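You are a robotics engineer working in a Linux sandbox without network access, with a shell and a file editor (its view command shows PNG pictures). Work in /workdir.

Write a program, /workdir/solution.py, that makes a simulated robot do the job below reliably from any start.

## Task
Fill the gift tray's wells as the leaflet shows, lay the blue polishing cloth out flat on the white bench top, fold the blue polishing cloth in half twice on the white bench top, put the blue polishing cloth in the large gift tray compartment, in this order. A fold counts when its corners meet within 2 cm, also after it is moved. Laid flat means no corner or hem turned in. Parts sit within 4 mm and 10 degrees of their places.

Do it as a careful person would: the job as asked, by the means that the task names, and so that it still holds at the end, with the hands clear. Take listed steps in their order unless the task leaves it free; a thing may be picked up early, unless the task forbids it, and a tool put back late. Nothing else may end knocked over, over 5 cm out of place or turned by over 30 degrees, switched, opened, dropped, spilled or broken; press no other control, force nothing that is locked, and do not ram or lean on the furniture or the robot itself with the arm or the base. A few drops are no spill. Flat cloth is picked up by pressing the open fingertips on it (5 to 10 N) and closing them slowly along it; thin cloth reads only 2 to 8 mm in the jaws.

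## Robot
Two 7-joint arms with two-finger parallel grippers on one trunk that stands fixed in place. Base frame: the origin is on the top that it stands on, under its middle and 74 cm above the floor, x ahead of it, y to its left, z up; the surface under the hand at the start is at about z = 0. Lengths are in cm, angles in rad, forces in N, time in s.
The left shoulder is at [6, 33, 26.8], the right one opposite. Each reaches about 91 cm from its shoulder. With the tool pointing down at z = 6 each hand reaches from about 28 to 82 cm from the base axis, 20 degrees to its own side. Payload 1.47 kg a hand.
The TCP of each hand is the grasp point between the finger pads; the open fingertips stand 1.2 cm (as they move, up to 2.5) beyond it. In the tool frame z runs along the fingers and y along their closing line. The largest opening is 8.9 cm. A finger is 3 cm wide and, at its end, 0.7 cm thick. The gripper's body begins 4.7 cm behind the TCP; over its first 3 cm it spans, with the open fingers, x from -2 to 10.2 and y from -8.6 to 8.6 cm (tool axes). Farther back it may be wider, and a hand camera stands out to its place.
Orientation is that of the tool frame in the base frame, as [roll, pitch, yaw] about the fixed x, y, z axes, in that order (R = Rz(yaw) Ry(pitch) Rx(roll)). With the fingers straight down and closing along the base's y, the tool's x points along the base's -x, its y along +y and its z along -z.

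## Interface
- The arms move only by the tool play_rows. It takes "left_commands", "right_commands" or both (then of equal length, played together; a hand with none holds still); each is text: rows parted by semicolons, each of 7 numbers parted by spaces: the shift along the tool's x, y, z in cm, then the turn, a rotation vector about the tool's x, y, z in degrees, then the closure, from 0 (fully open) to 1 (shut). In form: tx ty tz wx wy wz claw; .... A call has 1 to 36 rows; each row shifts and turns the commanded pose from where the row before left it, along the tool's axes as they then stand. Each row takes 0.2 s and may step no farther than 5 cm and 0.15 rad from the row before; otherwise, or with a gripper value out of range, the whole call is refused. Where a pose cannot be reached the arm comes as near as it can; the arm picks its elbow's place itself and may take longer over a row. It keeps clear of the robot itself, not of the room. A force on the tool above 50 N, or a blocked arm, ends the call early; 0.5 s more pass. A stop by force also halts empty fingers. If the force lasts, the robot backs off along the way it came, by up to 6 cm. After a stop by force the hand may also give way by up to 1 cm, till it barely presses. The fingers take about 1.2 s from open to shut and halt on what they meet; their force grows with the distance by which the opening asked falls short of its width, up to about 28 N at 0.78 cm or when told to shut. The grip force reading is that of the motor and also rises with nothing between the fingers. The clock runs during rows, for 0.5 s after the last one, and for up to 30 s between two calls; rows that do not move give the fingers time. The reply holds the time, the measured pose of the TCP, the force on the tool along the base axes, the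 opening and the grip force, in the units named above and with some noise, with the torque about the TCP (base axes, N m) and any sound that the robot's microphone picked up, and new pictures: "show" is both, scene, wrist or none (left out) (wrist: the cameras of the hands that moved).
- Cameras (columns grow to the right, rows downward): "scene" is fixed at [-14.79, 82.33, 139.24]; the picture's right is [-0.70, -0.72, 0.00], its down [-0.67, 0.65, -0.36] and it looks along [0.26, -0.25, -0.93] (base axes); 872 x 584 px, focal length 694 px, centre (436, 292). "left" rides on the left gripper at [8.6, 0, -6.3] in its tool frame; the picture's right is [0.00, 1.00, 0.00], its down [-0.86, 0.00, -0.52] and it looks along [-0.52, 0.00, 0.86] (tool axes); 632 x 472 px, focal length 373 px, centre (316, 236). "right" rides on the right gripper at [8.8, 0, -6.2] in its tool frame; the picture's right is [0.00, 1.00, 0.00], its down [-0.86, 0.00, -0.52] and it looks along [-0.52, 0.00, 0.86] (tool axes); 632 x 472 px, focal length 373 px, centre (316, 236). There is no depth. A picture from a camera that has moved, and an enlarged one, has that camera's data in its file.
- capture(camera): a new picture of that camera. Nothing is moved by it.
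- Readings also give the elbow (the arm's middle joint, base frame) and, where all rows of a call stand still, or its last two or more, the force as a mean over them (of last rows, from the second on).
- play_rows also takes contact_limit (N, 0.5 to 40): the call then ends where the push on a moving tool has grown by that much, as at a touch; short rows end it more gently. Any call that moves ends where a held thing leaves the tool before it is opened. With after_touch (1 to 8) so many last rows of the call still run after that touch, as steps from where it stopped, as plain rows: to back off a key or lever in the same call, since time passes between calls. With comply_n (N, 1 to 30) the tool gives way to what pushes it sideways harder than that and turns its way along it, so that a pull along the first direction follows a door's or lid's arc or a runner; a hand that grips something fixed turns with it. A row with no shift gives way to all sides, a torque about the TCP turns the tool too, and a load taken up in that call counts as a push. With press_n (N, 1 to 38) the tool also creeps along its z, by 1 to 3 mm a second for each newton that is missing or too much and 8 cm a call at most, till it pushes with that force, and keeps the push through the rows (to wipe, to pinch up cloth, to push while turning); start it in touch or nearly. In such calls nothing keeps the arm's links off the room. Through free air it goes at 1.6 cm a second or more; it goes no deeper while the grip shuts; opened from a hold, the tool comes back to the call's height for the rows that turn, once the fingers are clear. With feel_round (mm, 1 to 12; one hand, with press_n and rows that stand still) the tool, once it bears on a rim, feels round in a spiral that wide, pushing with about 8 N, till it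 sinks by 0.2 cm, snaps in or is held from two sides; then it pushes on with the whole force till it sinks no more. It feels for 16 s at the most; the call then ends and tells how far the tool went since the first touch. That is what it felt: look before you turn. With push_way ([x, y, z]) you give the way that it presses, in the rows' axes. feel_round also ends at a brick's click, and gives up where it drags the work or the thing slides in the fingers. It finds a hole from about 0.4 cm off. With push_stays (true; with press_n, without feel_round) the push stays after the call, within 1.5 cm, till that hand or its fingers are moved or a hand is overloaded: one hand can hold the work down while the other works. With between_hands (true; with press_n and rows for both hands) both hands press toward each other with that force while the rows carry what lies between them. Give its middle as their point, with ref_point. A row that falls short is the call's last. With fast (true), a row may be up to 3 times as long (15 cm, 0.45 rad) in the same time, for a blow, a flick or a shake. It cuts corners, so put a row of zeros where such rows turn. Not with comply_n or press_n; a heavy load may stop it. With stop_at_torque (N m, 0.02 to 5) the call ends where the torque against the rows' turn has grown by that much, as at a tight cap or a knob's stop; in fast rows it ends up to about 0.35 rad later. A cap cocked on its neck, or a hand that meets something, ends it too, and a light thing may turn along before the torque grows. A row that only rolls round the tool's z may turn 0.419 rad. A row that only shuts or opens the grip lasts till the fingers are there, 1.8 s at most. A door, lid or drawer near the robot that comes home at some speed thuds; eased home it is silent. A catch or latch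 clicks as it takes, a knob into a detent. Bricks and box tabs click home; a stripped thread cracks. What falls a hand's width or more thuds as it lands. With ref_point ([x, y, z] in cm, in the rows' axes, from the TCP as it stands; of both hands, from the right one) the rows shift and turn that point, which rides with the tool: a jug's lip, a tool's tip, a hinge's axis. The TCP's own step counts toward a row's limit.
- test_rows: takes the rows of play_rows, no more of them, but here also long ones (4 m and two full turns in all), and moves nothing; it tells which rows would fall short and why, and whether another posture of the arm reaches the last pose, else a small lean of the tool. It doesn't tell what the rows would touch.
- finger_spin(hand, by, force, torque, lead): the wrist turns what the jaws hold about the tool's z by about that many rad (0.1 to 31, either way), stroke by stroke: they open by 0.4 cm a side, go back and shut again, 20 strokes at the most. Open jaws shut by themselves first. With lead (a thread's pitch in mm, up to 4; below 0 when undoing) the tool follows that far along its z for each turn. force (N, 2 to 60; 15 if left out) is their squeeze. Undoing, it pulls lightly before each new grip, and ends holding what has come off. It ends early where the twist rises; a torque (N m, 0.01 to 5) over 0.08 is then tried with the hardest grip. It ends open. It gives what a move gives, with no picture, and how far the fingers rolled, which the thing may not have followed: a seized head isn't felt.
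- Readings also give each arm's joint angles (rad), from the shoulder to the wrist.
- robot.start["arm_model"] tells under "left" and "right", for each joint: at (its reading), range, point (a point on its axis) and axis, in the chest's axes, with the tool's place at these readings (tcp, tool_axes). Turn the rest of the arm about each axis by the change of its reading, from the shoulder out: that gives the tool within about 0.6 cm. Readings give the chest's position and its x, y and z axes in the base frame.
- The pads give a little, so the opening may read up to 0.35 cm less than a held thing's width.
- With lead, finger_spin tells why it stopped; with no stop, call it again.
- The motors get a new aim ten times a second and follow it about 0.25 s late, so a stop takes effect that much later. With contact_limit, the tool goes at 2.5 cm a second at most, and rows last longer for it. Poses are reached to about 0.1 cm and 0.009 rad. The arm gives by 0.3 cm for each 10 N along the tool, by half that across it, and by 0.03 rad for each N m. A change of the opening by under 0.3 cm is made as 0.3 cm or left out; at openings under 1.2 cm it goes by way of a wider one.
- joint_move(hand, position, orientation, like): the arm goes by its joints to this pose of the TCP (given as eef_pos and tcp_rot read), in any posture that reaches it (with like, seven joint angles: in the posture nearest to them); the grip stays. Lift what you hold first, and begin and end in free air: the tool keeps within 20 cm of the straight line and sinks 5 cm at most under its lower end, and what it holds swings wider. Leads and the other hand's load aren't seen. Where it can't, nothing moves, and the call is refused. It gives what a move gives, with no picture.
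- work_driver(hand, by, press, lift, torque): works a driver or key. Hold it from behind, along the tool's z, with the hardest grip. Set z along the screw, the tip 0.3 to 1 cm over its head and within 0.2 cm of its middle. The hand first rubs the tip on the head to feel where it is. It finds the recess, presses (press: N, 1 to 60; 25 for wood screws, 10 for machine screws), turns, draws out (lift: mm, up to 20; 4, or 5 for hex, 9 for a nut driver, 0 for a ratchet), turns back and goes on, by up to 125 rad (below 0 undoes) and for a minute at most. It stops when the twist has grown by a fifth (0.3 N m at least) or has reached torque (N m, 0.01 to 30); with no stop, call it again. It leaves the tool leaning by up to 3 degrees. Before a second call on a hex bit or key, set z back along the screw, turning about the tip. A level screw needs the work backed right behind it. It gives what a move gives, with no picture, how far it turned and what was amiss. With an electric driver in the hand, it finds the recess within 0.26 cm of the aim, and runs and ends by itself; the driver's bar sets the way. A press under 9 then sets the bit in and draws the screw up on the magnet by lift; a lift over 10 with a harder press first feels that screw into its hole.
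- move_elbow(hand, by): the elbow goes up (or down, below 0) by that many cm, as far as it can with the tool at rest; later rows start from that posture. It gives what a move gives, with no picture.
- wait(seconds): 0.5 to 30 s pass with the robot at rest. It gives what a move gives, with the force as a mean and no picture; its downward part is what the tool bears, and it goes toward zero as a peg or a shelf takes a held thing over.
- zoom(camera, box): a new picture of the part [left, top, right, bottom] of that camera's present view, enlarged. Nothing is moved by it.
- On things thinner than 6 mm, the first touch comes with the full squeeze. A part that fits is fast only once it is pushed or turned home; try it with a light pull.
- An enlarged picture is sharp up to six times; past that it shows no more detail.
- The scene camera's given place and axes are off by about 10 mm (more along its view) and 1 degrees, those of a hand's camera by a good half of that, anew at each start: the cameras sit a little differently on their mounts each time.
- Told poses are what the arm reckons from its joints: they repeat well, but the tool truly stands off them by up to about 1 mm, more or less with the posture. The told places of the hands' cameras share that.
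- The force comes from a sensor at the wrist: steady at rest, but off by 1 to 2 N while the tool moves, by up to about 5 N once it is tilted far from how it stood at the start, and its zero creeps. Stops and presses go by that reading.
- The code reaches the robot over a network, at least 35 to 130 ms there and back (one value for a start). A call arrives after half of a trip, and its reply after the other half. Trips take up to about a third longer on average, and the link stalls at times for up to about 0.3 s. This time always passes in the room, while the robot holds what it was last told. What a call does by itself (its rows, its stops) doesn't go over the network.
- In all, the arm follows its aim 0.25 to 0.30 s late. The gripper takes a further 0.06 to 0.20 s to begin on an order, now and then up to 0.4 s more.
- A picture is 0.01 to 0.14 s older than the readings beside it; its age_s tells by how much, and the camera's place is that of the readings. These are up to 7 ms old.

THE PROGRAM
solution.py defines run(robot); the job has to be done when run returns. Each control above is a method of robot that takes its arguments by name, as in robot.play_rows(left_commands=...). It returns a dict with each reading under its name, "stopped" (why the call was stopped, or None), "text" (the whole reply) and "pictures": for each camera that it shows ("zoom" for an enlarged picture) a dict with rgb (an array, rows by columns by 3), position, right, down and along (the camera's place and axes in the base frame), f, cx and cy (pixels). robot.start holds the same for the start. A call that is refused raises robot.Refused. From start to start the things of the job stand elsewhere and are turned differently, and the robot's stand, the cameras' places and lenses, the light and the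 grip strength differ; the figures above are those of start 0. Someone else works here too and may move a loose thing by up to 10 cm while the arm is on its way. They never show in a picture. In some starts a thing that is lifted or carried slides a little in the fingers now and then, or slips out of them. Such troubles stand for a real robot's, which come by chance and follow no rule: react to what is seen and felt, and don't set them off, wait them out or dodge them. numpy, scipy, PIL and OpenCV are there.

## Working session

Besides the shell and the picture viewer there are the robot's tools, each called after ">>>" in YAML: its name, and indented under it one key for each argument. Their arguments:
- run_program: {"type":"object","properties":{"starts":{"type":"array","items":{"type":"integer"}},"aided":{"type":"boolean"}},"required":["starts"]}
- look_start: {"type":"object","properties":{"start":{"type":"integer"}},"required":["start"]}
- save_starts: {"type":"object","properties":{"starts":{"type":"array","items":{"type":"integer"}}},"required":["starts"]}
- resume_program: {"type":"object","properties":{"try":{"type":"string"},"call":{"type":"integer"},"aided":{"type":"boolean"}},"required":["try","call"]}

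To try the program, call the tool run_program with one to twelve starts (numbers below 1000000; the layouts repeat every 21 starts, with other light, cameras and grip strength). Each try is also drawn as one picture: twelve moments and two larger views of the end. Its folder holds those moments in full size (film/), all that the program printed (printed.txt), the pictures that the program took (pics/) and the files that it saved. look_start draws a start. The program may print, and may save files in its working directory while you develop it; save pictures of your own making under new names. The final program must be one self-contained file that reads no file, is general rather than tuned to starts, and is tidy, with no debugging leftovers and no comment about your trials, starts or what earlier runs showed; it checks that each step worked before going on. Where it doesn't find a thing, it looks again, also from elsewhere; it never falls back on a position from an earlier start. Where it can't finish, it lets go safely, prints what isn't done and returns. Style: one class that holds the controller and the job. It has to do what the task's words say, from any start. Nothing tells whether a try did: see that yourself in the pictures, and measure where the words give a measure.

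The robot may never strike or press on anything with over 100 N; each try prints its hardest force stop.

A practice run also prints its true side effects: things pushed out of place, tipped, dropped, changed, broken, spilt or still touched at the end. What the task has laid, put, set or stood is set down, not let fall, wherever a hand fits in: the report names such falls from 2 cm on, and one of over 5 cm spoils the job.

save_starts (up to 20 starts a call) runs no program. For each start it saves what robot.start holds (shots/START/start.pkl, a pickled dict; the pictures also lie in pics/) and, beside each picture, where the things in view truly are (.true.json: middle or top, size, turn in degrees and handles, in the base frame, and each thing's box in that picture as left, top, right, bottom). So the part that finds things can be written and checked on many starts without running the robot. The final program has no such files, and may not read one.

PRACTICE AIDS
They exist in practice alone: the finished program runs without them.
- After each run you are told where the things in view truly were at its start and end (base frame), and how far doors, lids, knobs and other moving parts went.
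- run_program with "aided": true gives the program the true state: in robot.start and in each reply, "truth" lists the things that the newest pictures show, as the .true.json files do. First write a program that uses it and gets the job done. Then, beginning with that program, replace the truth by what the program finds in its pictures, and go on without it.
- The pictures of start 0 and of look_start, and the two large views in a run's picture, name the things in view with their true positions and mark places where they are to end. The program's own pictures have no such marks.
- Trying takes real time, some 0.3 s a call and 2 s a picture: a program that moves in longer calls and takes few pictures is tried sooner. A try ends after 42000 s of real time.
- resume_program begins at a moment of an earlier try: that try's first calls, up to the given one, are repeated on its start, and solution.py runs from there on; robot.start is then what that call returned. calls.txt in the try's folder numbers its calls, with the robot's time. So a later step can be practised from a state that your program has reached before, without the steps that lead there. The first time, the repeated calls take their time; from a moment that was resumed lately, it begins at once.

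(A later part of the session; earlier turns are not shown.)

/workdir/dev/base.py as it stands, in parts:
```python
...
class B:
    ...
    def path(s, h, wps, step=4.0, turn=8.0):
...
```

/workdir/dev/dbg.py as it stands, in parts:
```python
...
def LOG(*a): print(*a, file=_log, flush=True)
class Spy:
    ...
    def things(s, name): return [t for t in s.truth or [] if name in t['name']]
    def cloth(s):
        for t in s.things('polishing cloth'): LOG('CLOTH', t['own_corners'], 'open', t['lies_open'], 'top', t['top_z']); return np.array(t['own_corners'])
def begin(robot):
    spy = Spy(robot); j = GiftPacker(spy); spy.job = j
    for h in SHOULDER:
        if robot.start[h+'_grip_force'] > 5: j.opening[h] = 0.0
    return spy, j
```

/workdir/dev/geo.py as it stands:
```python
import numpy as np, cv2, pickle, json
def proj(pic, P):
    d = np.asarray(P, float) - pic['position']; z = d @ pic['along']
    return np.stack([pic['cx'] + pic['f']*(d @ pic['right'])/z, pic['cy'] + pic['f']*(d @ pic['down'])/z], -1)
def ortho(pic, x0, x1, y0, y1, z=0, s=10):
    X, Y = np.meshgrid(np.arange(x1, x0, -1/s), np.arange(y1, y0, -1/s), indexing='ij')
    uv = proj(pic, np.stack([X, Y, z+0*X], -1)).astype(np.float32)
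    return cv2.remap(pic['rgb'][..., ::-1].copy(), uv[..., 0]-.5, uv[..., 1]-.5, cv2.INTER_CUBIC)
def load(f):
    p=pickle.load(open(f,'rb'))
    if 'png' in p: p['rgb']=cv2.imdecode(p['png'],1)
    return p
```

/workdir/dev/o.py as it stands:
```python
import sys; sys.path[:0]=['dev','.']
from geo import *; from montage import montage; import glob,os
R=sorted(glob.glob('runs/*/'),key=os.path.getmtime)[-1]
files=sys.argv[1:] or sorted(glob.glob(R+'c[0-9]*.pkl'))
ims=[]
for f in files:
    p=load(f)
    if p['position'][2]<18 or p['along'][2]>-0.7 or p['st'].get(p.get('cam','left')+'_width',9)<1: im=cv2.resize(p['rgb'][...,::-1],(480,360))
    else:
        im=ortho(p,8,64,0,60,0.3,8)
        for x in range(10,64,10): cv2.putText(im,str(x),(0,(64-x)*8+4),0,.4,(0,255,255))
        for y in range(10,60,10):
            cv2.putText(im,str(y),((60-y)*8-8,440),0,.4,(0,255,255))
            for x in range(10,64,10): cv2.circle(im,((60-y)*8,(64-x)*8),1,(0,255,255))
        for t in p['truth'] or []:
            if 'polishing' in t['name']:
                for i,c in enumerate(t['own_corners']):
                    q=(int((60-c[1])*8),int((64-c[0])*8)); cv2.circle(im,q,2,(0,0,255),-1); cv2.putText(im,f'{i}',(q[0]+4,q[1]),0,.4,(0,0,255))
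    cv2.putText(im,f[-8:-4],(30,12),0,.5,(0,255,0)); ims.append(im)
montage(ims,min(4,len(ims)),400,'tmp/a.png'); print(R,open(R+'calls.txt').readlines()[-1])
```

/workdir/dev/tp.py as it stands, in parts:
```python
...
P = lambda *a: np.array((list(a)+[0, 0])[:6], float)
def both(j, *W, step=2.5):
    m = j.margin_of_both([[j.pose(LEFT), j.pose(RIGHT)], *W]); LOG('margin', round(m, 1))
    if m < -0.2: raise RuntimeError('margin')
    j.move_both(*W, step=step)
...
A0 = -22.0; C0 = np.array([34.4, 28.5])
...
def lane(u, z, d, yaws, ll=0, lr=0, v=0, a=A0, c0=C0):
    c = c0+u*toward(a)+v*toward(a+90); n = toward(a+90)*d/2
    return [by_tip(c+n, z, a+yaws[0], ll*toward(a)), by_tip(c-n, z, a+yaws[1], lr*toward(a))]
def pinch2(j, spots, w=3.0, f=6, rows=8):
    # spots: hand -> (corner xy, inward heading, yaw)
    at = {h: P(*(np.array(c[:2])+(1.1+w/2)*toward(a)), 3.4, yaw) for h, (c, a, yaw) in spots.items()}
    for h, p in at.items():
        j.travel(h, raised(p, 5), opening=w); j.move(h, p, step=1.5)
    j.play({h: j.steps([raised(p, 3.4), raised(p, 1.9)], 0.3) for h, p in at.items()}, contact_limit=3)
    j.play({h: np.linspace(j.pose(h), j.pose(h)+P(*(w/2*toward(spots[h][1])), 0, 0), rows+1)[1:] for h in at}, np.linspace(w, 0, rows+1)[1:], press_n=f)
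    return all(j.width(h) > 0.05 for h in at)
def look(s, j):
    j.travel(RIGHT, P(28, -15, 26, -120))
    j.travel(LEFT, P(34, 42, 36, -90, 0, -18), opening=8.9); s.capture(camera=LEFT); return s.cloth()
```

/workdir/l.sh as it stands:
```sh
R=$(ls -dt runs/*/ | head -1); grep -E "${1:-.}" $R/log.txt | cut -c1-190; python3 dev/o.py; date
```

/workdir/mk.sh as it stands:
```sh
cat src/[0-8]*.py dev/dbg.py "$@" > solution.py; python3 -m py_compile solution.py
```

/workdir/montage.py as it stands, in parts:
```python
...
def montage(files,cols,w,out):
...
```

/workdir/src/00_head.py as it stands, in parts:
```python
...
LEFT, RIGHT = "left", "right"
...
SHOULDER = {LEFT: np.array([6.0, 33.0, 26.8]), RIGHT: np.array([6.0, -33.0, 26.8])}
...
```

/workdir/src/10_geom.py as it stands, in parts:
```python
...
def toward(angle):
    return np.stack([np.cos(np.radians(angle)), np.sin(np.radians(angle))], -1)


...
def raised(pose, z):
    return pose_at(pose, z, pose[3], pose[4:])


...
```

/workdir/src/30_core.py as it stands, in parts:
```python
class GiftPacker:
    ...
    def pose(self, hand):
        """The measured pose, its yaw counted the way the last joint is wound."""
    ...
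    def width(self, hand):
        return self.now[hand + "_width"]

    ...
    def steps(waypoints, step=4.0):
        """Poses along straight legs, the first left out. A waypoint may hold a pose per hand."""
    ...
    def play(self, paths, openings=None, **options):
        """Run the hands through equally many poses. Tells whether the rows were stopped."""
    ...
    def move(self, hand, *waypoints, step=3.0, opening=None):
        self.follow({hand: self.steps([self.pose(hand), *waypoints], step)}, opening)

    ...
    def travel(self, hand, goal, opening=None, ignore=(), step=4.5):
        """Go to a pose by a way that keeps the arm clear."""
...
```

```bash
cd /workdir && sh l.sh
```

```text
CLOTH [[45.5, 37.6, 0.3], [39.2, 13.6, 0.1], [25.8, 20.2, 0.1], [35.7, 47.1, 0.1]] open 0.64 top 2.6
#1 [2s t=231] pinch2>travel l [  36.5   44.6    5.  -160.2    0.     0.1] z=4.95 F=[ 0.2  0.4 -0.3] w=2.95 g=0.0 q3,7=0.1,-0.0
#2 [4s t=232] pinch2>move l [  36.6   44.7    3.4 -160.     0.1    0. ] z=3.39 F=[ 0.4  0.1 -0.3] w=2.95 g=0.1 q3,7=0.1,-0.0
#3 [7s t=235] pinch2>travel r [ 27.8  21.7   5.2 -53.1   0.2  -0.2] z=5.15 F=[ 0.2 -0.2  0.3] w=3.0 g=0.0 q3,7=0.4,-0.8
#4 [8s t=236] pinch2>move r [ 27.9  21.8   3.4 -53.1   0.1   0.3] z=3.37 F=[-0.1  0.   0.2] w=3.0 g=0.0 q3,7=0.4,-0.8
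#5 [12s t=238] pinch2 l [  36.5   44.7    2.7 -160.     0.    -0. ] z=2.71 F=[ 0.4 -0.2  0.1] w=2.95 g=0.0 q3,7=0.1,-0.0
#5 [12s t=238] pinch2 r [ 27.9  21.8   2.7 -53.1   0.2  -0.2] z=2.69 F=[ 0.2 -0.4  0.3] w=3.0 g=0.1 q3,7=0.4,-0.8
#6 [21s t=240] pinch2 l [  37.1   43.3    2.6 -160.1    0.    -0.4] z=2.63 F=[0.  1.3 4.4] w=0.2 g=8.2 q3,7=0.1,0.0
#6 [21s t=240] pinch2 r [ 29.   22.9   2.6 -53.1  -0.2  -0.5] z=2.65 F=[-1.1 -1.6  6. ] w=0.0 g=0.6 q3,7=0.4,-0.8
#7 cap left 
#8 cap right 
CLOTH [[45.6, 37.7, 0.2], [39.3, 13.5, 0.1], [28.4, 22.4, 0.0], [36.8, 44.8, 0.0]] open 0.6 top 2.6
runs/019_start1/ 144 240.3 s capture

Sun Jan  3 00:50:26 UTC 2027
```

View /workdir/tmp/a.png

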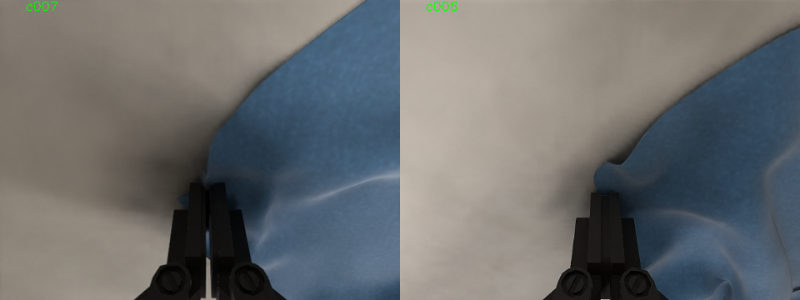

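```bash
cd /workdir && cat > dev/raw.py <<'EOF'
import sys; sys.path[:0]=['dev','.']
from geo import *; from montage import montage; import glob,os
R=sorted(glob.glob('runs/*/'),key=os.path.getmtime)[-1]
files=[f if '/' in f else R+f'c{int(f):03d}.pkl' for f in sys.argv[1:]] or sorted(glob.glob(R+'c[0-9]*.pkl'))
ims=[]
for f in files:
    im=load(f)['rgb'][...,::-1].copy(); cv2.putText(im,f[-8:-4],(10,20),0,.7,(0,255,0)); ims.append(im)
n=len(ims); cols=min(n,2 if n<=4 else 3 if n<=9 else 5)
montage(ims,cols,632 if n<=4 else 1560//cols,'tmp/a.png')
EOF
python3 dev/raw.py 7 8
```

```text
(no output)
```

View /workdir/tmp/a.png

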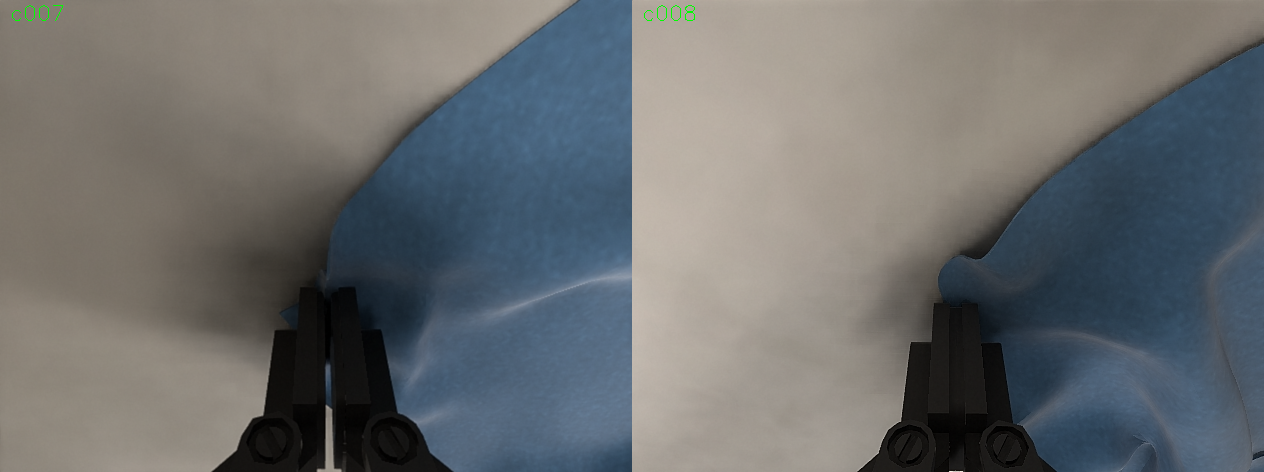

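```bash
cd /workdir && cat > dev/e15.py <<'EOF'
def run(robot):
    s, j = begin(robot); j.opening[RIGHT] = 0
    p = j.pose(RIGHT); sh = P(*(1.5*toward(37)), 0, 0)
    j.play({RIGHT: np.linspace(p, p-sh, 7)[1:]}, np.linspace(0, 3.4, 7)[1:], press_n=2); j.move(RIGHT, raised(j.pose(RIGHT), 4)); s.capture(camera=RIGHT); C = s.cloth()
    ok = pinch2(j, {RIGHT: (C[2], -8+45, -8-45)}, 3.4, 6, 14); s.capture(camera=RIGHT); s.cloth()
    if not ok: return
    Y = (-135, -45); d = 19.6
    both(j, lane(-3, 6, d, Y), lane(3, 20, d, Y, -20, -20), lane(13, 25, d, Y, -45, -45)); s.capture(camera=RIGHT); s.cloth()
    both(j, lane(13, 23, d, Y, -45, -45), lane(8, 21, d, Y, -30, -30), lane(-5, 10, d, Y), lane(-14, 1.5, d, Y, 10, 10), lane(-15, 0.5, d, Y, 10, 10)); s.capture(camera=RIGHT); s.capture(camera=LEFT); s.cloth()
    j.play({h: np.tile(j.pose(h), (4, 1)) for h in SHOULDER}, np.linspace(0, 3, 5)[1:])
    both(j, lane(-14, 6, d, Y, 10, 10), lane(-8, 12, d, Y))
    look(s, j)
EOF
sh mk.sh dev/tp.py dev/e15.py
```

```text
(no output)
```

>>> resume_program:
  try: "019_start1"
  call: 144
  aided: true

```text
start 1: the program ran to its end; ended at 251 s after 8 calls; force stops 0; side effects: polishing cloth is still touched; picture: runs/020_start1/film.png
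truly, at the start (base frame, cm): gift tray middle [14.2, 76.0, 1.1], turned -89.0 degrees; napkin ring middle [31.1, 48.4, 1.4], turned -72.0 degrees; thimble middle [28.2, 27.5, 1.4], turned -91.0 degrees; napkin ring middle [27.9, 58.0, 1.4], turned -84.0 degrees; pill pot middle [35.2, 41.5, 1.6], turned -100.0 degrees; polish phial middle [37.7, 49.7, 2.6], turned -80.0 degrees; brooch mount middle [17.9, 93.6, 1.3], turned -98.0 degrees; blue polishing cloth middle [19.5, 44.7, 1.6], its own corners [[13.6, 49.4, 0.1], [9.6, 43.4, 1.0], [29.2, 41.0, 0.1], [22.7, 53.4, 0.1]], 26% lying open; white bench top top [29.6, 19.2, 0.0], turned -90.0 degrees; large gift tray compartment top [8.0, 75.9, 0.4], turned -89.0 degrees; yellow t-shirt middle [19.9, -7.1, 3.2], its own corners (two of the hem, then the upper outer ends) [[12.0, -7.5, 0.1], [19.2, -6.7, 0.1], [24.8, -16.9, 0.1], [14.4, 0.6, 0.1]], the middle of its top edge [28.3, -9.3, 0.5], 20% lying open
truly, at the end (base frame, cm): gift tray middle [14.2, 76.0, 1.1], turned -89.0 degrees; blue polishing cloth middle [41.1, 29.3, 0.6], its own corners [[45.6, 37.7, 0.2], [39.5, 13.3, 0.1], [28.5, 22.6, 0.0], [36.7, 44.8, 0.1]], 60% lying open; white bench top top [29.6, 19.2, 0.0], turned -90.0 degrees; large gift tray compartment top [8.0, 75.9, 0.4], turned -89.0 degrees; yellow t-shirt middle [19.9, -7.1, 3.2], its own corners (two of the hem, then the upper outer ends) [[12.0, -7.5, 0.1], [19.2, -6.7, 0.1], [24.8, -16.9, 0.1], [14.4, 0.6, 0.1]], the middle of its top edge [28.3, -9.3, 0.5], 20% lying open; leaflet middle [52.2, 75.8, 13.3], turned -93.0 degrees
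```

```bash
cd /workdir && sh l.sh
```

```text
#1 [6s t=242]  r [ 27.9  21.8   2.6 -53.   -0.3  -0.2] z=2.64 F=[0.5 0.3 2.1] w=3.4 g=0.1 q3,7=0.4,-0.8
#2 [10s t=244] move r [ 27.9  21.8   3.9 -52.9  -0.3  -0.2] z=3.87 F=[ 0.  -0.3  0.5] w=3.44 g=0.0 q3,7=0.4,-0.8
#3 cap right 
CLOTH [[45.6, 37.7, 0.2], [39.3, 13.5, 0.1], [25.7, 20.3, 0.1], [36.8, 44.8, 0.0]] open 0.62 top 2.6
#4 [14s t=245] pinch2>travel r [ 27.9  22.    5.  -53.    0.2  -0.1] z=4.98 F=[-0.2 -0.4  0.3] w=3.44 g=0.1 q3,7=0.4,-0.8
#5 [17s t=246] pinch2>move r [ 28.   22.    3.5 -52.9   0.2  -0.1] z=3.45 F=[ 0.4 -0.3  0.8] w=3.44 g=0.2 q3,7=0.4,-0.8
#6 [22s t=247] pinch2 r [ 28.   22.    2.7 -53.   -0.1   0.1] z=2.66 F=[0.  0.  0.9] w=3.44 g=0.1 q3,7=0.4,-0.8
#7 [34s t=250] pinch2 r [ 29.2  23.1   2.6 -53.   -0.1   0. ] z=2.61 F=[-0.9 -0.6  5.3] w=0.0 g=11.4 q3,7=0.4,-0.8
#8 cap right 
CLOTH [[45.6, 37.7, 0.2], [39.5, 13.3, 0.1], [28.5, 22.6, 0.0], [36.7, 44.8, 0.1]] open 0.6 top 2.6
runs/020_start1/ 152 250.6 s capture

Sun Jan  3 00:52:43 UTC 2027
```

View /workdir/tmp/a.png

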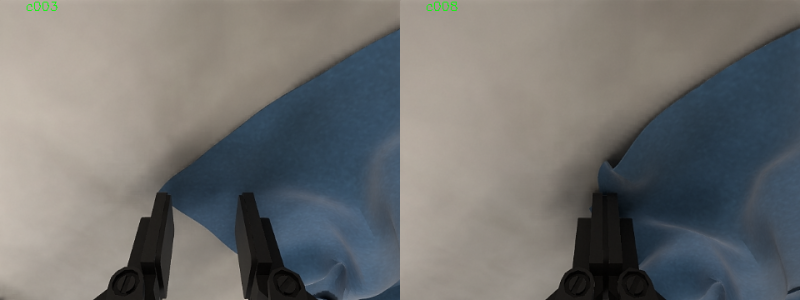

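```bash
cd /workdir && cat > dev/e16.py <<'EOF'
def run(robot):
    s, j = begin(robot); j.opening[RIGHT] = 0
    s.zoom(camera=RIGHT, box=[236, 220, 396, 340])
    p = j.pose(RIGHT)
    for z in (3.0, 4, 6):
        j.move(RIGHT, raised(p, z), step=0.5); s.zoom(camera=RIGHT, box=[196, 190, 436, 370]); s.cloth()
EOF
sh mk.sh dev/tp.py dev/e16.py
```

```text
(no output)
```

>>> resume_program:
  try: "020_start1"
  call: 152
  aided: true

```text
start 1: the program ran to its end; ended at 254 s after 7 calls; force stops 0; side effects: polishing cloth is still touched; picture: runs/021_start1/film.png
truly, at the start (base frame, cm): gift tray middle [14.2, 76.0, 1.1], turned -89.0 degrees; napkin ring middle [31.1, 48.4, 1.4], turned -72.0 degrees; thimble middle [28.2, 27.5, 1.4], turned -91.0 degrees; napkin ring middle [27.9, 58.0, 1.4], turned -84.0 degrees; pill pot middle [35.2, 41.5, 1.6], turned -100.0 degrees; polish phial middle [37.7, 49.7, 2.6], turned -80.0 degrees; brooch mount middle [17.9, 93.6, 1.3], turned -98.0 degrees; blue polishing cloth middle [19.5, 44.7, 1.6], its own corners [[13.6, 49.4, 0.1], [9.6, 43.4, 1.0], [29.2, 41.0, 0.1], [22.7, 53.4, 0.1]], 26% lying open; white bench top top [29.6, 19.2, 0.0], turned -90.0 degrees; large gift tray compartment top [8.0, 75.9, 0.4], turned -89.0 degrees; yellow t-shirt middle [19.9, -7.1, 3.2], its own corners (two of the hem, then the upper outer ends) [[12.0, -7.5, 0.1], [19.2, -6.7, 0.1], [24.8, -16.9, 0.1], [14.4, 0.6, 0.1]], the middle of its top edge [28.3, -9.3, 0.5], 20% lying open
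truly, at the end (base frame, cm): gift tray middle [14.2, 76.0, 1.1], turned -89.0 degrees; blue polishing cloth middle [41.0, 29.3, 0.6], its own corners [[45.6, 37.7, 0.2], [39.5, 13.3, 0.1], [26.3, 21.0, 0.1], [36.7, 44.8, 0.1]], 62% lying open; white bench top top [29.6, 19.2, 0.0], turned -90.0 degrees; large gift tray compartment top [8.0, 75.9, 0.4], turned -89.0 degrees; yellow t-shirt middle [19.9, -7.1, 3.2], its own corners (two of the hem, then the upper outer ends) [[12.0, -7.5, 0.1], [19.2, -6.7, 0.1], [24.8, -16.9, 0.1], [14.4, 0.6, 0.1]], the middle of its top edge [28.3, -9.3, 0.5], 20% lying open; leaflet middle [52.2, 75.8, 13.3], turned -93.0 degrees
```

```bash
cd /workdir && sh l.sh; python3 dev/raw.py
```

```text
#1 cap right 
#2 [4s t=252] move r [ 29.2  22.9   2.7 -53.   -0.2   0.2] z=2.68 F=[ 0.2 -0.1  0.4] w=0.0 g=11.6 q3,7=0.4,-0.8
#3 cap right 
CLOTH [[45.6, 37.7, 0.2], [39.5, 13.3, 0.1], [27.0, 21.4, 0.1], [36.7, 44.8, 0.1]] open 0.61 top 2.6
#4 [8s t=253] move r [ 29.2  23.1   4.1 -53.   -0.1   0.1] z=4.07 F=[ 0.  -0.6  0.4] w=0.0 g=11.1 q3,7=0.4,-0.8
#5 cap right 
CLOTH [[45.6, 37.7, 0.2], [39.5, 13.3, 0.1], [26.3, 21.0, 0.1], [36.7, 44.8, 0.1]] open 0.62 top 2.6
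#6 [13s t=254] move r [ 29.2  23.1   5.9 -53.   -0.1   0.1] z=5.9 F=[0.2 0.  0.4] w=0.0 g=11.5 q3,7=0.4,-0.8
#7 cap right 
CLOTH [[45.6, 37.7, 0.2], [39.5, 13.3, 0.1], [26.3, 21.0, 0.1], [36.7, 44.8, 0.1]] open 0.62 top 2.6
runs/021_start1/ 159 254.4 s zoom

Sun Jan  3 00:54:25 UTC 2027
```

View /workdir/tmp/a.png

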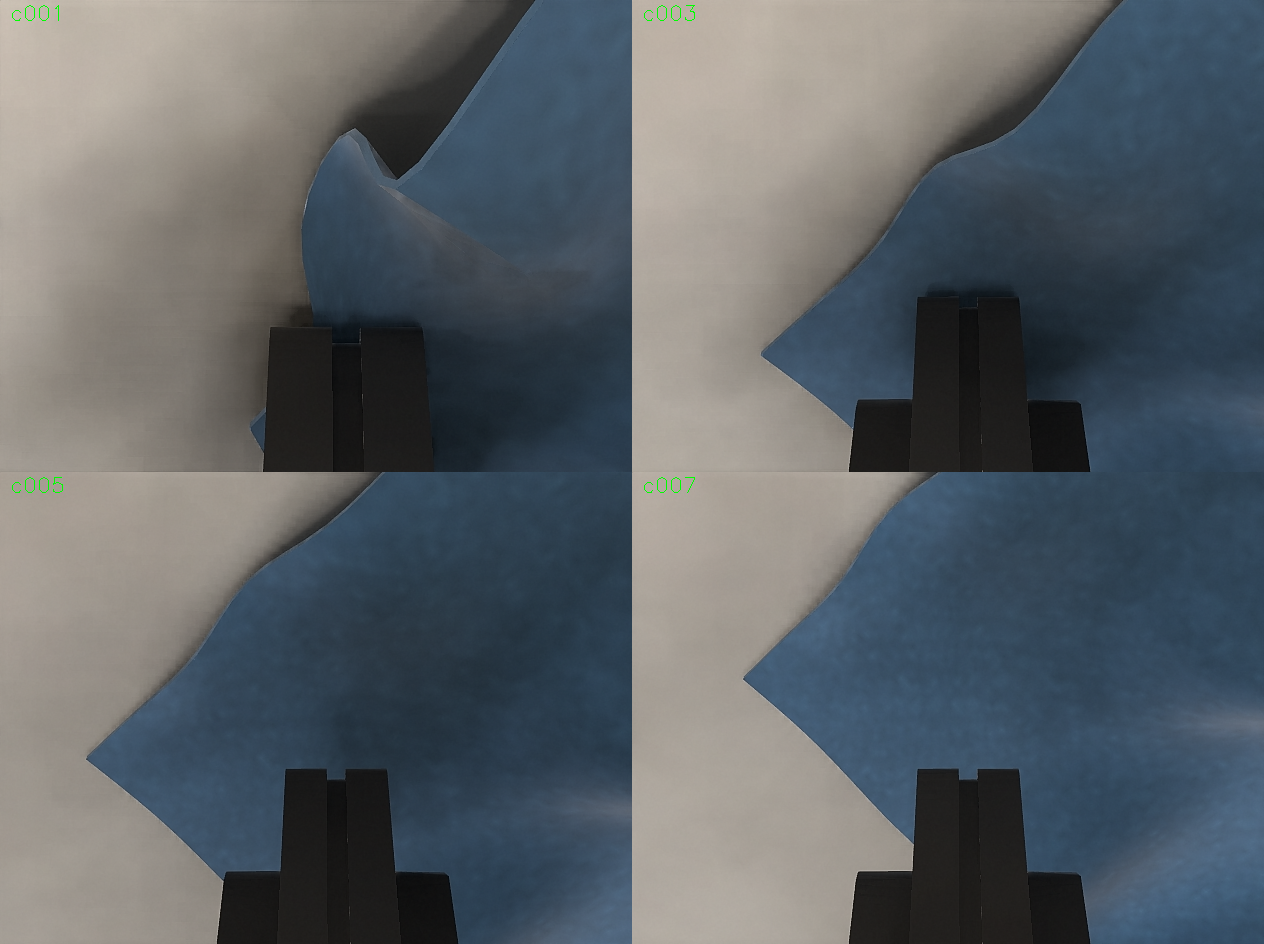

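```bash
cd /workdir && cat > dev/e16.py <<'EOF'
def trial(s, j, h, k, a, w, tab, rot=0, side=0, f=6, rows=None):
    C = np.array(s.things('polishing cloth')[0]['own_corners'])
    rows = rows or int(w/0.4)
    p = P(*(C[k, :2]+(tab+w/2)*toward(a)+side*toward(a+90)), 3.4, a-90+rot)
    j.move(h, p, p, p, opening=w)
    j.play({h: j.steps([p, raised(p, 1.5)], 0.3)}, contact_limit=3)
    p = j.pose(h); sh = P(*(w/2*toward(a+rot)), 0, 0)*(abs(rot) < 60)
    j.play({h: np.linspace(p, p+sh, rows+1)[1:]}, np.linspace(w, 0, rows+1)[1:], press_n=f)
    got = j.width(h), j.now[h+'_grip_force']
    p = j.pose(h)
    j.play({h: np.linspace(p, p-sh, 5)[1:]}, np.linspace(0, w, 5)[1:], press_n=2)
    j.move(h, raised(j.pose(h), 3.6)); s.capture(camera=h)
    LOG('TRIAL', w, tab, rot, side, f, rows, '->', got, s.things('polishing cloth')[0]['own_corners'][k])
def run(robot):
    s, j = begin(robot); j.opening[RIGHT] = 0
    for w, tab, rot in ((4, 1.1, 0), (4.6, 1.1, 0), (5.2, 1.1, 0), (3, 1.7, 0), (3, 2.3, 0), (3, 2.9, 0), (4, 1.7, 0), (4, 2.3, 0), (4, 2.9, 0), (3, 0.5, 0), (4, 0.5, 0), (4, 0, 0), (3, 1.5, 45), (4, 1.5, 45), (3, 1.5, -45), (4, 1.5, -45)):
        trial(s, j, RIGHT, 2, 37, w, tab, rot)
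EOF
sh mk.sh dev/tp.py dev/e16.py
```

```text
(no output)
```

>>> resume_program:
  try: "021_start1"
  call: 159
  aided: true

```text
start 1: the program ran to its end; ended at 379 s after 96 calls; force stops 0; side effects: polishing cloth is still touched; picture: runs/022_start1/film.png
truly, at the start (base frame, cm): gift tray middle [14.2, 76.0, 1.1], turned -89.0 degrees; napkin ring middle [31.1, 48.4, 1.4], turned -72.0 degrees; thimble middle [28.2, 27.5, 1.4], turned -91.0 degrees; napkin ring middle [27.9, 58.0, 1.4], turned -84.0 degrees; pill pot middle [35.2, 41.5, 1.6], turned -100.0 degrees; polish phial middle [37.7, 49.7, 2.6], turned -80.0 degrees; brooch mount middle [17.9, 93.6, 1.3], turned -98.0 degrees; blue polishing cloth middle [19.5, 44.7, 1.6], its own corners [[13.6, 49.4, 0.1], [9.6, 43.4, 1.0], [29.2, 41.0, 0.1], [22.7, 53.4, 0.1]], 26% lying open; white bench top top [29.6, 19.2, 0.0], turned -90.0 degrees; large gift tray compartment top [8.0, 75.9, 0.4], turned -89.0 degrees; yellow t-shirt middle [19.9, -7.1, 3.2], its own corners (two of the hem, then the upper outer ends) [[12.0, -7.5, 0.1], [19.2, -6.7, 0.1], [24.8, -16.9, 0.1], [14.4, 0.6, 0.1]], the middle of its top edge [28.3, -9.3, 0.5], 20% lying open
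truly, at the end (base frame, cm): gift tray middle [14.2, 76.0, 1.1], turned -89.0 degrees; blue polishing cloth middle [40.7, 29.2, 0.5], its own corners [[45.6, 37.6, 0.2], [39.4, 13.0, 0.1], [23.9, 21.4, 0.1], [36.7, 44.8, 0.1]], 66% lying open; white bench top top [29.6, 19.2, 0.0], turned -90.0 degrees; large gift tray compartment top [8.0, 75.9, 0.4], turned -89.0 degrees; yellow t-shirt middle [19.9, -7.1, 3.2], its own corners (two of the hem, then the upper outer ends) [[12.0, -7.5, 0.1], [19.2, -6.7, 0.1], [24.8, -16.9, 0.1], [14.4, 0.6, 0.1]], the middle of its top edge [28.3, -9.3, 0.5], 20% lying open; leaflet middle [52.2, 75.8, 13.3], turned -93.0 degrees
```

```bash
cd /workdir && sh l.sh 'TRIAL|!!'; tail -3 runs/022_start1/log.txt
```

```text
TRIAL 4 1.1 0 0 6 10 -> (0.29, 3.8) [26.3, 21.0, 0.1]
TRIAL 4.6 1.1 0 0 6 11 -> (0.2, 9.4) [26.2, 21.0, 0.4]
TRIAL 5.2 1.1 0 0 6 13 -> (0.2, 27.3) [26.4, 21.1, 0.2]
TRIAL 3 1.7 0 0 6 7 -> (0.16, 28.0) [25.7, 21.2, 0.4]
TRIAL 3 2.3 0 0 6 7 -> (0.16, 27.8) [25.4, 20.9, 0.1]
TRIAL 3 2.9 0 0 6 7 -> (0.12, 27.8) [25.1, 20.7, 0.1]
TRIAL 4 1.7 0 0 6 10 -> (0.16, 2.9) [25.0, 20.8, 0.7]
TRIAL 4 2.3 0 0 6 10 -> (0.29, 2.6) [24.8, 21.0, 0.5]
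TRIAL 4 2.9 0 0 6 10 -> (0.16, 28.5) [24.3, 21.1, 0.1]
TRIAL 3 0.5 0 0 6 7 -> (0.0, 22.2) [24.1, 20.7, 0.1]
TRIAL 4 0.5 0 0 6 10 -> (0.2, 0.8) [24.8, 21.2, 1.1]
TRIAL 4 0 0 0 6 10 -> (0.24, 3.3) [24.9, 21.7, 0.1]
TRIAL 3 1.5 45 0 6 7 -> (0.2, 28.0) [24.7, 21.5, 0.1]
TRIAL 4 1.5 45 0 6 10 -> (0.24, 3.0) [24.3, 21.1, 0.1]
TRIAL 3 1.5 -45 0 6 7 -> (0.16, 28.2) [24.4, 21.1, 0.1]
TRIAL 4 1.5 -45 0 6 10 -> (0.2, 27.8) [23.9, 21.4, 0.1]
runs/022_start1/ 255 378.9 s capture

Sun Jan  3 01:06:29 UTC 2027
#95 [526s t=379] trial>move r [ 27.2  23.2   3.5 -98.    0.1  -0. ] z=3.53 F=[-0.2 -0.4  0.1] w=4.0 g=0.1 q3,7=0.3,-0.1
#96 cap right trial
TRIAL 4 1.5 -45 0 6 10 -> (0.2, 27.8) [23.9, 21.4, 0.1]
```

```bash
cd /workdir && sed -i 's/def pinch2(j, spots, w=3.0, f=6, rows=8)/def pinch2(j, spots, w=4.0, f=6, rows=10)/; s/(1.1+w\/2)\*toward(a)), 3.4, yaw)/(1.2+w\/2)*toward(a)), 3.4, yaw)/' dev/tp.py && cat >> dev/tp.py <<'EOF'
def unpinch(j, ways, w=4.0, rows=5):
    j.play({h: np.linspace(j.pose(h), j.pose(h)-P(0, 0, 1.2, 0), 5)[1:] for h in ways}, contact_limit=2)
    j.play({h: np.linspace(j.pose(h), j.pose(h)-P(*(w/2*toward(a)), 0, 0), rows+1) for h, a in ways.items()}, np.linspace(0, w, rows+1), press_n=2)
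EOF
cat > dev/e15.py <<'EOF'
def run(robot):
    s, j = begin(robot); j.opening[LEFT] = 0; C = s.cloth()
    ok = pinch2(j, {RIGHT: (C[2], 32, 32-90)}); s.capture(camera=RIGHT); s.cloth()
    if not ok: return
    Y = (-135, -45); d = 19.3
    both(j, lane(-3, 6, d, Y), lane(3, 20, d, Y, -20, -20), lane(13, 24, d, Y, -45, -45)); s.capture(camera=RIGHT); s.cloth()
    both(j, lane(13, 22, d, Y, -45, -45), lane(8, 20.5, d, Y, -30, -30), lane(-4, 10, d, Y), lane(-11, 2, d, Y), lane(-11.5, 0.6, d, Y)); s.capture(camera=RIGHT); s.capture(camera=LEFT); s.cloth()
    unpinch(j, {LEFT: A0-45, RIGHT: A0+45}); s.capture(camera=RIGHT); s.capture(camera=LEFT)
    both(j, lane(-12, 4, d+2, Y), lane(-8, 10, d+2, Y))
    look(s, j)
EOF
sh mk.sh dev/tp.py dev/e15.py
```

```text
(no output)
```

>>> resume_program:
  try: "021_start1"
  call: 159
  aided: true

```text
start 1: the program ran to its end; ended at 261 s after 5 calls; force stops 0; side effects: polishing cloth is still touched; picture: runs/023_start1/film.png
truly, at the start (base frame, cm): gift tray middle [14.2, 76.0, 1.1], turned -89.0 degrees; napkin ring middle [31.1, 48.4, 1.4], turned -72.0 degrees; thimble middle [28.2, 27.5, 1.4], turned -91.0 degrees; napkin ring middle [27.9, 58.0, 1.4], turned -84.0 degrees; pill pot middle [35.2, 41.5, 1.6], turned -100.0 degrees; polish phial middle [37.7, 49.7, 2.6], turned -80.0 degrees; brooch mount middle [17.9, 93.6, 1.3], turned -98.0 degrees; blue polishing cloth middle [19.5, 44.7, 1.6], its own corners [[13.6, 49.4, 0.1], [9.6, 43.4, 1.0], [29.2, 41.0, 0.1], [22.7, 53.4, 0.1]], 26% lying open; white bench top top [29.6, 19.2, 0.0], turned -90.0 degrees; large gift tray compartment top [8.0, 75.9, 0.4], turned -89.0 degrees; yellow t-shirt middle [19.9, -7.1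, 3.2], its own corners (two of the hem, then the upper outer ends) [[12.0, -7.5, 0.1], [19.2, -6.7, 0.1], [24.8, -16.9, 0.1], [14.4, 0.6, 0.1]], the middle of its top edge [28.3, -9.3, 0.5], 20% lying open
truly, at the end (base frame, cm): gift tray middle [14.2, 76.0, 1.1], turned -89.0 degrees; blue polishing cloth middle [41.1, 29.4, 0.6], its own corners [[45.6, 37.7, 0.2], [39.7, 13.1, 0.1], [30.0, 23.4, 0.0], [36.7, 44.8, 0.1]], 58% lying open; white bench top top [29.6, 19.2, 0.0], turned -90.0 degrees; large gift tray compartment top [8.0, 75.9, 0.4], turned -89.0 degrees; yellow t-shirt middle [19.9, -7.1, 3.2], its own corners (two of the hem, then the upper outer ends) [[12.0, -7.5, 0.1], [19.2, -6.7, 0.1], [24.8, -16.9, 0.1], [14.4, 0.6, 0.1]], the middle of its top edge [28.3, -9.3, 0.5], 20% lying open; leaflet middle [52.2, 75.8, 13.3], turned -93.0 degrees
```

```bash
cd /workdir && sh l.sh
```

```text
CLOTH [[45.6, 37.7, 0.2], [39.5, 13.3, 0.1], [26.3, 21.0, 0.1], [36.7, 44.8, 0.1]] open 0.62 top 2.6
#1 [4s t=256] pinch2>travel r [ 29.   22.7   5.1 -57.9  -0.2  -0.1] z=5.07 F=[ 0.2 -0.2  0.2] w=4.0 g=0.0 q3,7=0.4,-0.8
#2 [8s t=257] pinch2>move r [ 29.   22.7   3.4 -57.9  -0.1  -0. ] z=3.36 F=[ 0.2 -0.2  0.4] w=4.0 g=0.0 q3,7=0.3,-0.8
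#3 [13s t=258] pinch2 r [ 29.1  22.7   2.6 -58.4   0.3  -0.1] z=2.61 F=[0.3 0.1 0.7] w=4.0 g=0.0 q3,7=0.3,-0.8
#4 [25s t=261] pinch2 r [ 30.7  23.8   2.6 -58.1   0.1  -0. ] z=2.61 F=[-1.2 -1.2  5.3] w=0.0 g=22.8 q3,7=0.3,-0.8
#5 cap right 
CLOTH [[45.6, 37.7, 0.2], [39.7, 13.1, 0.1], [30.0, 23.4, 0.0], [36.7, 44.8, 0.1]] open 0.58 top 2.6
runs/023_start1/ 164 261.0 s capture

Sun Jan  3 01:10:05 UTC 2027
```

View /workdir/tmp/a.png

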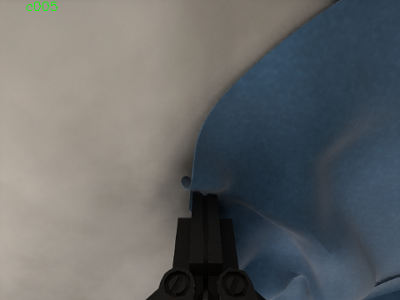

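```bash
cd /workdir && python3 - <<'EOF'
s=open('dev/tp.py').read()
old=s[s.index('def pinch2'):s.index('def look')]
new='''def pinch2(j, spots, w=3.2, tab=2.2, f=6, rows=8):
    todo = dict(spots)
    for attempt in range(3):
        at = {h: P(*(np.array(c[:2])+(tab+0.5*attempt+w/2)*toward(a)), 3.4, yaw) for h, (c, a, yaw) in todo.items()}
        for h, p in at.items():
            if not attempt: j.travel(h, raised(p, 5), opening=w)
            j.move(h, p, step=1.5)
        j.play({h: j.steps([raised(p, 3.4), raised(p, 1.9)], 0.3) for h, p in at.items()}, contact_limit=3)
        k = np.minimum(np.arange(1, rows+3)/rows, 1)
        j.play({h: j.pose(h)+np.outer(k, P(*(w/2*toward(spots[h][1])), 0, 0)) for h in at}, w*(1-k), press_n=f)
        todo = {h: v for h, v in todo.items() if j.width(h) < 0.05}
        if not todo: return True
        LOG('MISS', list(todo))
        k = np.linspace(0, 1, 6)
        j.play({h: j.pose(h)-np.outer(k, P(*(w/2*toward(spots[h][1])), 0, 0)) for h in todo}, w*k, press_n=2)
        for h in todo: j.move(h, raised(j.pose(h), 3.6))
    return False
'''
open('dev/tp.py','w').write(s.replace(old,new))
EOF
sh mk.sh dev/tp.py dev/e15.py
```

```text
(no output)
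```

>>> resume_program:
  try: "021_start1"
  call: 159
  aided: true

```text
start 1: the program ran to its end; ended at 294 s after 28 calls; force stops 0; side effects: none; picture: runs/024_start1/film.png
truly, at the start (base frame, cm): gift tray middle [14.2, 76.0, 1.1], turned -89.0 degrees; napkin ring middle [31.1, 48.4, 1.4], turned -72.0 degrees; thimble middle [28.2, 27.5, 1.4], turned -91.0 degrees; napkin ring middle [27.9, 58.0, 1.4], turned -84.0 degrees; pill pot middle [35.2, 41.5, 1.6], turned -100.0 degrees; polish phial middle [37.7, 49.7, 2.6], turned -80.0 degrees; brooch mount middle [17.9, 93.6, 1.3], turned -98.0 degrees; blue polishing cloth middle [19.5, 44.7, 1.6], its own corners [[13.6, 49.4, 0.1], [9.6, 43.4, 1.0], [29.2, 41.0, 0.1], [22.7, 53.4, 0.1]], 26% lying open; white bench top top [29.6, 19.2, 0.0], turned -90.0 degrees; large gift tray compartment top [8.0, 75.9, 0.4], turned -89.0 degrees; yellow t-shirt middle [19.9, -7.1, 3.2], its own corners (two of the hem, then the upper outer ends) [[12.0, -7.5, 0.1], [19.2, -6.7, 0.1], [24.8, -16.9, 0.1], [14.4, 0.6, 0.1]], the middle of its top edge [28.3, -9.3, 0.5], 20% lying open
truly, at the end (base frame, cm): gift tray middle [14.2, 76.0, 1.1], turned -89.0 degrees; napkin ring middle [20.7, 82.4, 1.9], turned -41.0 degrees; thimble middle [20.6, 76.6, 2.4], turned -59.0 degrees; napkin ring middle [20.9, 69.7, 1.9], turned -52.0 degrees; blue polishing cloth middle [39.7, 34.3, 1.0], its own corners [[52.4, 43.7, 0.6], [38.6, 22.1, 1.8], [40.1, 41.6, 0.1], [25.1, 45.0, 0.1]], 46% lying open; white bench top top [29.6, 19.2, 0.0], turned -90.0 degrees; yellow t-shirt middle [19.9, -7.1, 3.2], its own corners (two of the hem, then the upper outer ends) [[12.0, -7.5,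 0.1], [19.2, -6.7, 0.1], [24.8, -16.9, 0.1], [14.4, 0.6, 0.1]], the middle of its top edge [28.3, -9.3, 0.5], 20% lying open; folded yellow t-shirt middle [16.7, -49.5, 3.1], turned -89.0 degrees; folded yellow t-shirt middle [16.6, -50.3, 1.0], turned -91.0 degrees
```

```bash
cd /workdir && sh l.sh
```

```text
CLOTH [[45.6, 37.7, 0.2], [39.5, 13.3, 0.1], [26.3, 21.0, 0.1], [36.7, 44.8, 0.1]] open 0.62 top 2.6
#1 [6s t=256] pinch2>travel r [ 29.6  23.    5.1 -58.    0.   -0.2] z=5.11 F=[ 0.1 -0.5  0.3] w=3.19 g=0.0 q3,7=0.4,-0.8
#2 [10s t=257] pinch2>move r [ 29.5  23.1   3.4 -57.9  -0.   -0.1] z=3.35 F=[ 0.2 -0.5  0.3] w=3.19 g=0.1 q3,7=0.3,-0.8
#3 [16s t=258] pinch2 r [ 29.5  23.    2.7 -58.    0.   -0.2] z=2.68 F=[ 0.2 -0.2  1.1] w=3.19 g=0.1 q3,7=0.3,-0.8
#4 [24s t=261] pinch2 r [ 30.9  23.9   2.6 -58.4  -0.1  -0.1] z=2.62 F=[-0.6 -1.4  6. ] w=0.0 g=22.6 q3,7=0.3,-0.8
MISS ['right']
#5 [32s t=263] pinch2 r [ 29.6  23.    2.6 -58.3  -0.   -0. ] z=2.65 F=[0.6 0.1 2.8] w=3.24 g=0.0 q3,7=0.3,-0.8
#6 [36s t=263] pinch2>move r [ 29.5  22.9   3.5 -58.3   0.    0.1] z=3.48 F=[0.1 0.2 0.4] w=3.24 g=0.0 q3,7=0.3,-0.8
#7 [39s t=264] pinch2>move r [ 30.   23.3   3.4 -57.8   0.    0.1] z=3.4 F=[ 0.  -0.4  0.3] w=3.24 g=0.0 q3,7=0.3,-0.8
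#8 [45s t=266] pinch2 r [ 29.9  23.4   2.7 -57.8  -0.1   0. ] z=2.69 F=[0.4 0.2 0.9] w=3.24 g=0.1 q3,7=0.3,-0.8
#9 [56s t=268] pinch2 r [ 31.3  24.4   2.6 -57.8  -0.1  -0.3] z=2.63 F=[-0.7 -1.7  6.3] w=0.0 g=22.7 q3,7=0.3,-0.8
MISS ['right']
#10 [64s t=270] pinch2 r [ 29.9  23.4   2.7 -58.2   0.1  -0.2] z=2.68 F=[ 0.3 -0.2  2.2] w=3.17 g=0.0 q3,7=0.3,-0.8
#11 [68s t=271] pinch2>move r [ 29.9  23.3   3.5 -58.2   0.2  -0.1] z=3.55 F=[ 0.  -0.4  0.3] w=3.17 g=0.0 q3,7=0.4,-0.8
#12 [71s t=272] pinch2>move r [ 30.3  23.6   3.4 -57.7  -0.3  -0.3] z=3.42 F=[ 0.1 -0.3  0.4] w=3.17 g=0.0 q3,7=0.3,-0.8
#13 [76s t=273] pinch2 r [ 30.4  23.5   2.7 -58.2   0.2   0.3] z=2.67 F=[ 0.1 -0.3  1. ] w=3.17 g=0.8 q3,7=0.3,-0.8
#14 [87s t=276] pinch2 r [ 31.7  24.5   2.6 -58.1   0.    0. ] z=2.64 F=[-1.2 -1.5  6.3] w=0.12 g=1.8 q3,7=0.3,-0.8
#15 cap right 
CLOTH [[45.6, 37.7, 0.2], [39.6, 13.2, 0.1], [28.5, 22.8, 0.1], [36.7, 44.8, 0.1]] open 0.59 top 2.6
margin 0.6
#16 [97s t=279] both>move_both l [  48.5   33.3   25.8 -156.7  -41.6   16.9] z=25.8 F=[ 0.3  0.5 -0.1] w=0.2 g=8.3 q3,7=-0.2,-0.3
#16 [97s t=279] both>move_both r [ 41.3  15.3  25.5 -67.  -41.5  17. ] z=25.47 F=[-0.4 -0.8  0.4] w=0.04 g=0.1 q3,7=0.2,-0.4
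#17 cap right 
CLOTH [[57.7, 40.2, 2.7], [43.0, 22.3, 1.4], [43.6, 39.4, 0.4], [50.8, 33.3, 22.4]] open 0.24 top 25.9
margin 1.0
#18 [112s t=283] both>move_both l [  27.3   41.9    3.  -157.2   -0.3    0.1] z=3.04 F=[0.6 0.1 0.3] w=0.2 g=8.0 q3,7=0.0,-0.0
#18 [112s t=283] both>move_both r [ 20.1  23.8   2.9 -67.   -0.5   0.2] z=2.91 F=[ 0.2 -0.5  0.3] w=0.04 g=0.0 q3,7=0.4,-0.4
#19 cap right 
#20 cap left 
CLOTH [[52.4, 43.7, 0.6], [39.1, 22.0, 1.9], [40.3, 41.5, 0.1], [26.8, 43.5, 0.1]] open 0.45 top 3.9
#21 [117s t=285] unpinch l [  27.4   41.9    2.6 -157.2   -0.3   -0. ] z=2.64 F=[ 0.3 -0.5  0.8] w=0.2 g=8.3 q3,7=0.0,-0.0
#21 [117s t=285] unpinch r [ 20.2  23.8   2.5 -67.   -0.5   0.2] z=2.53 F=[-0.2 -0.5  1.2] w=0.04 g=0.1 q3,7=0.4,-0.4
#22 [122s t=287] unpinch l [  26.6   43.7    2.6 -157.4   -0.1    0. ] z=2.62 F=[ 0.3 -0.1 -0.4] w=4.0 g=0.1 q3,7=0.0,-0.1
#22 [122s t=287] unpinch r [ 18.4  23.    2.5 -67.2  -0.1  -0.2] z=2.48 F=[0.7 0.1 1.4] w=4.0 g=0.1 q3,7=0.4,-0.4
#23 cap right 
#24 cap left 
margin 0.2
#25 [126s t=289] both>move_both l [  31.    41.4   12.5 -156.8   -0.    -0.5] z=12.54 F=[ 0.6  0.2 -0.1] w=4.0 g=0.0 q3,7=0.1,0.0
#25 [126s t=289] both>move_both r [ 22.9  21.7  12.5 -66.6  -0.    0.4] z=12.51 F=[-0.1 -0.4  0.1] w=4.0 g=0.1 q3,7=0.4,-0.5
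#26 [128s t=291] look>travel r [  27.9  -15.    25.9 -120.3    0.2   -0.3] z=25.89 F=[ 0.3 -0.4  0.3] w=4.04 g=0.1 q3,7=0.1,-0.4
#27 [130s t=294] look>travel l [ 34.1  42.1  36.  -90.    0.2 -17.6] z=35.98 F=[ 0.6  0.5 -0.5] w=8.88 g=0.0 q3,7=0.5,1.2
#28 cap left look
CLOTH [[52.4, 43.7, 0.6], [38.6, 22.1, 1.8], [40.1, 41.6, 0.1], [25.1, 45.0, 0.1]] open 0.46 top 3.9
runs/024_start1/ 187 293.8 s capture

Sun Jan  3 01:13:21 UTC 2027
```

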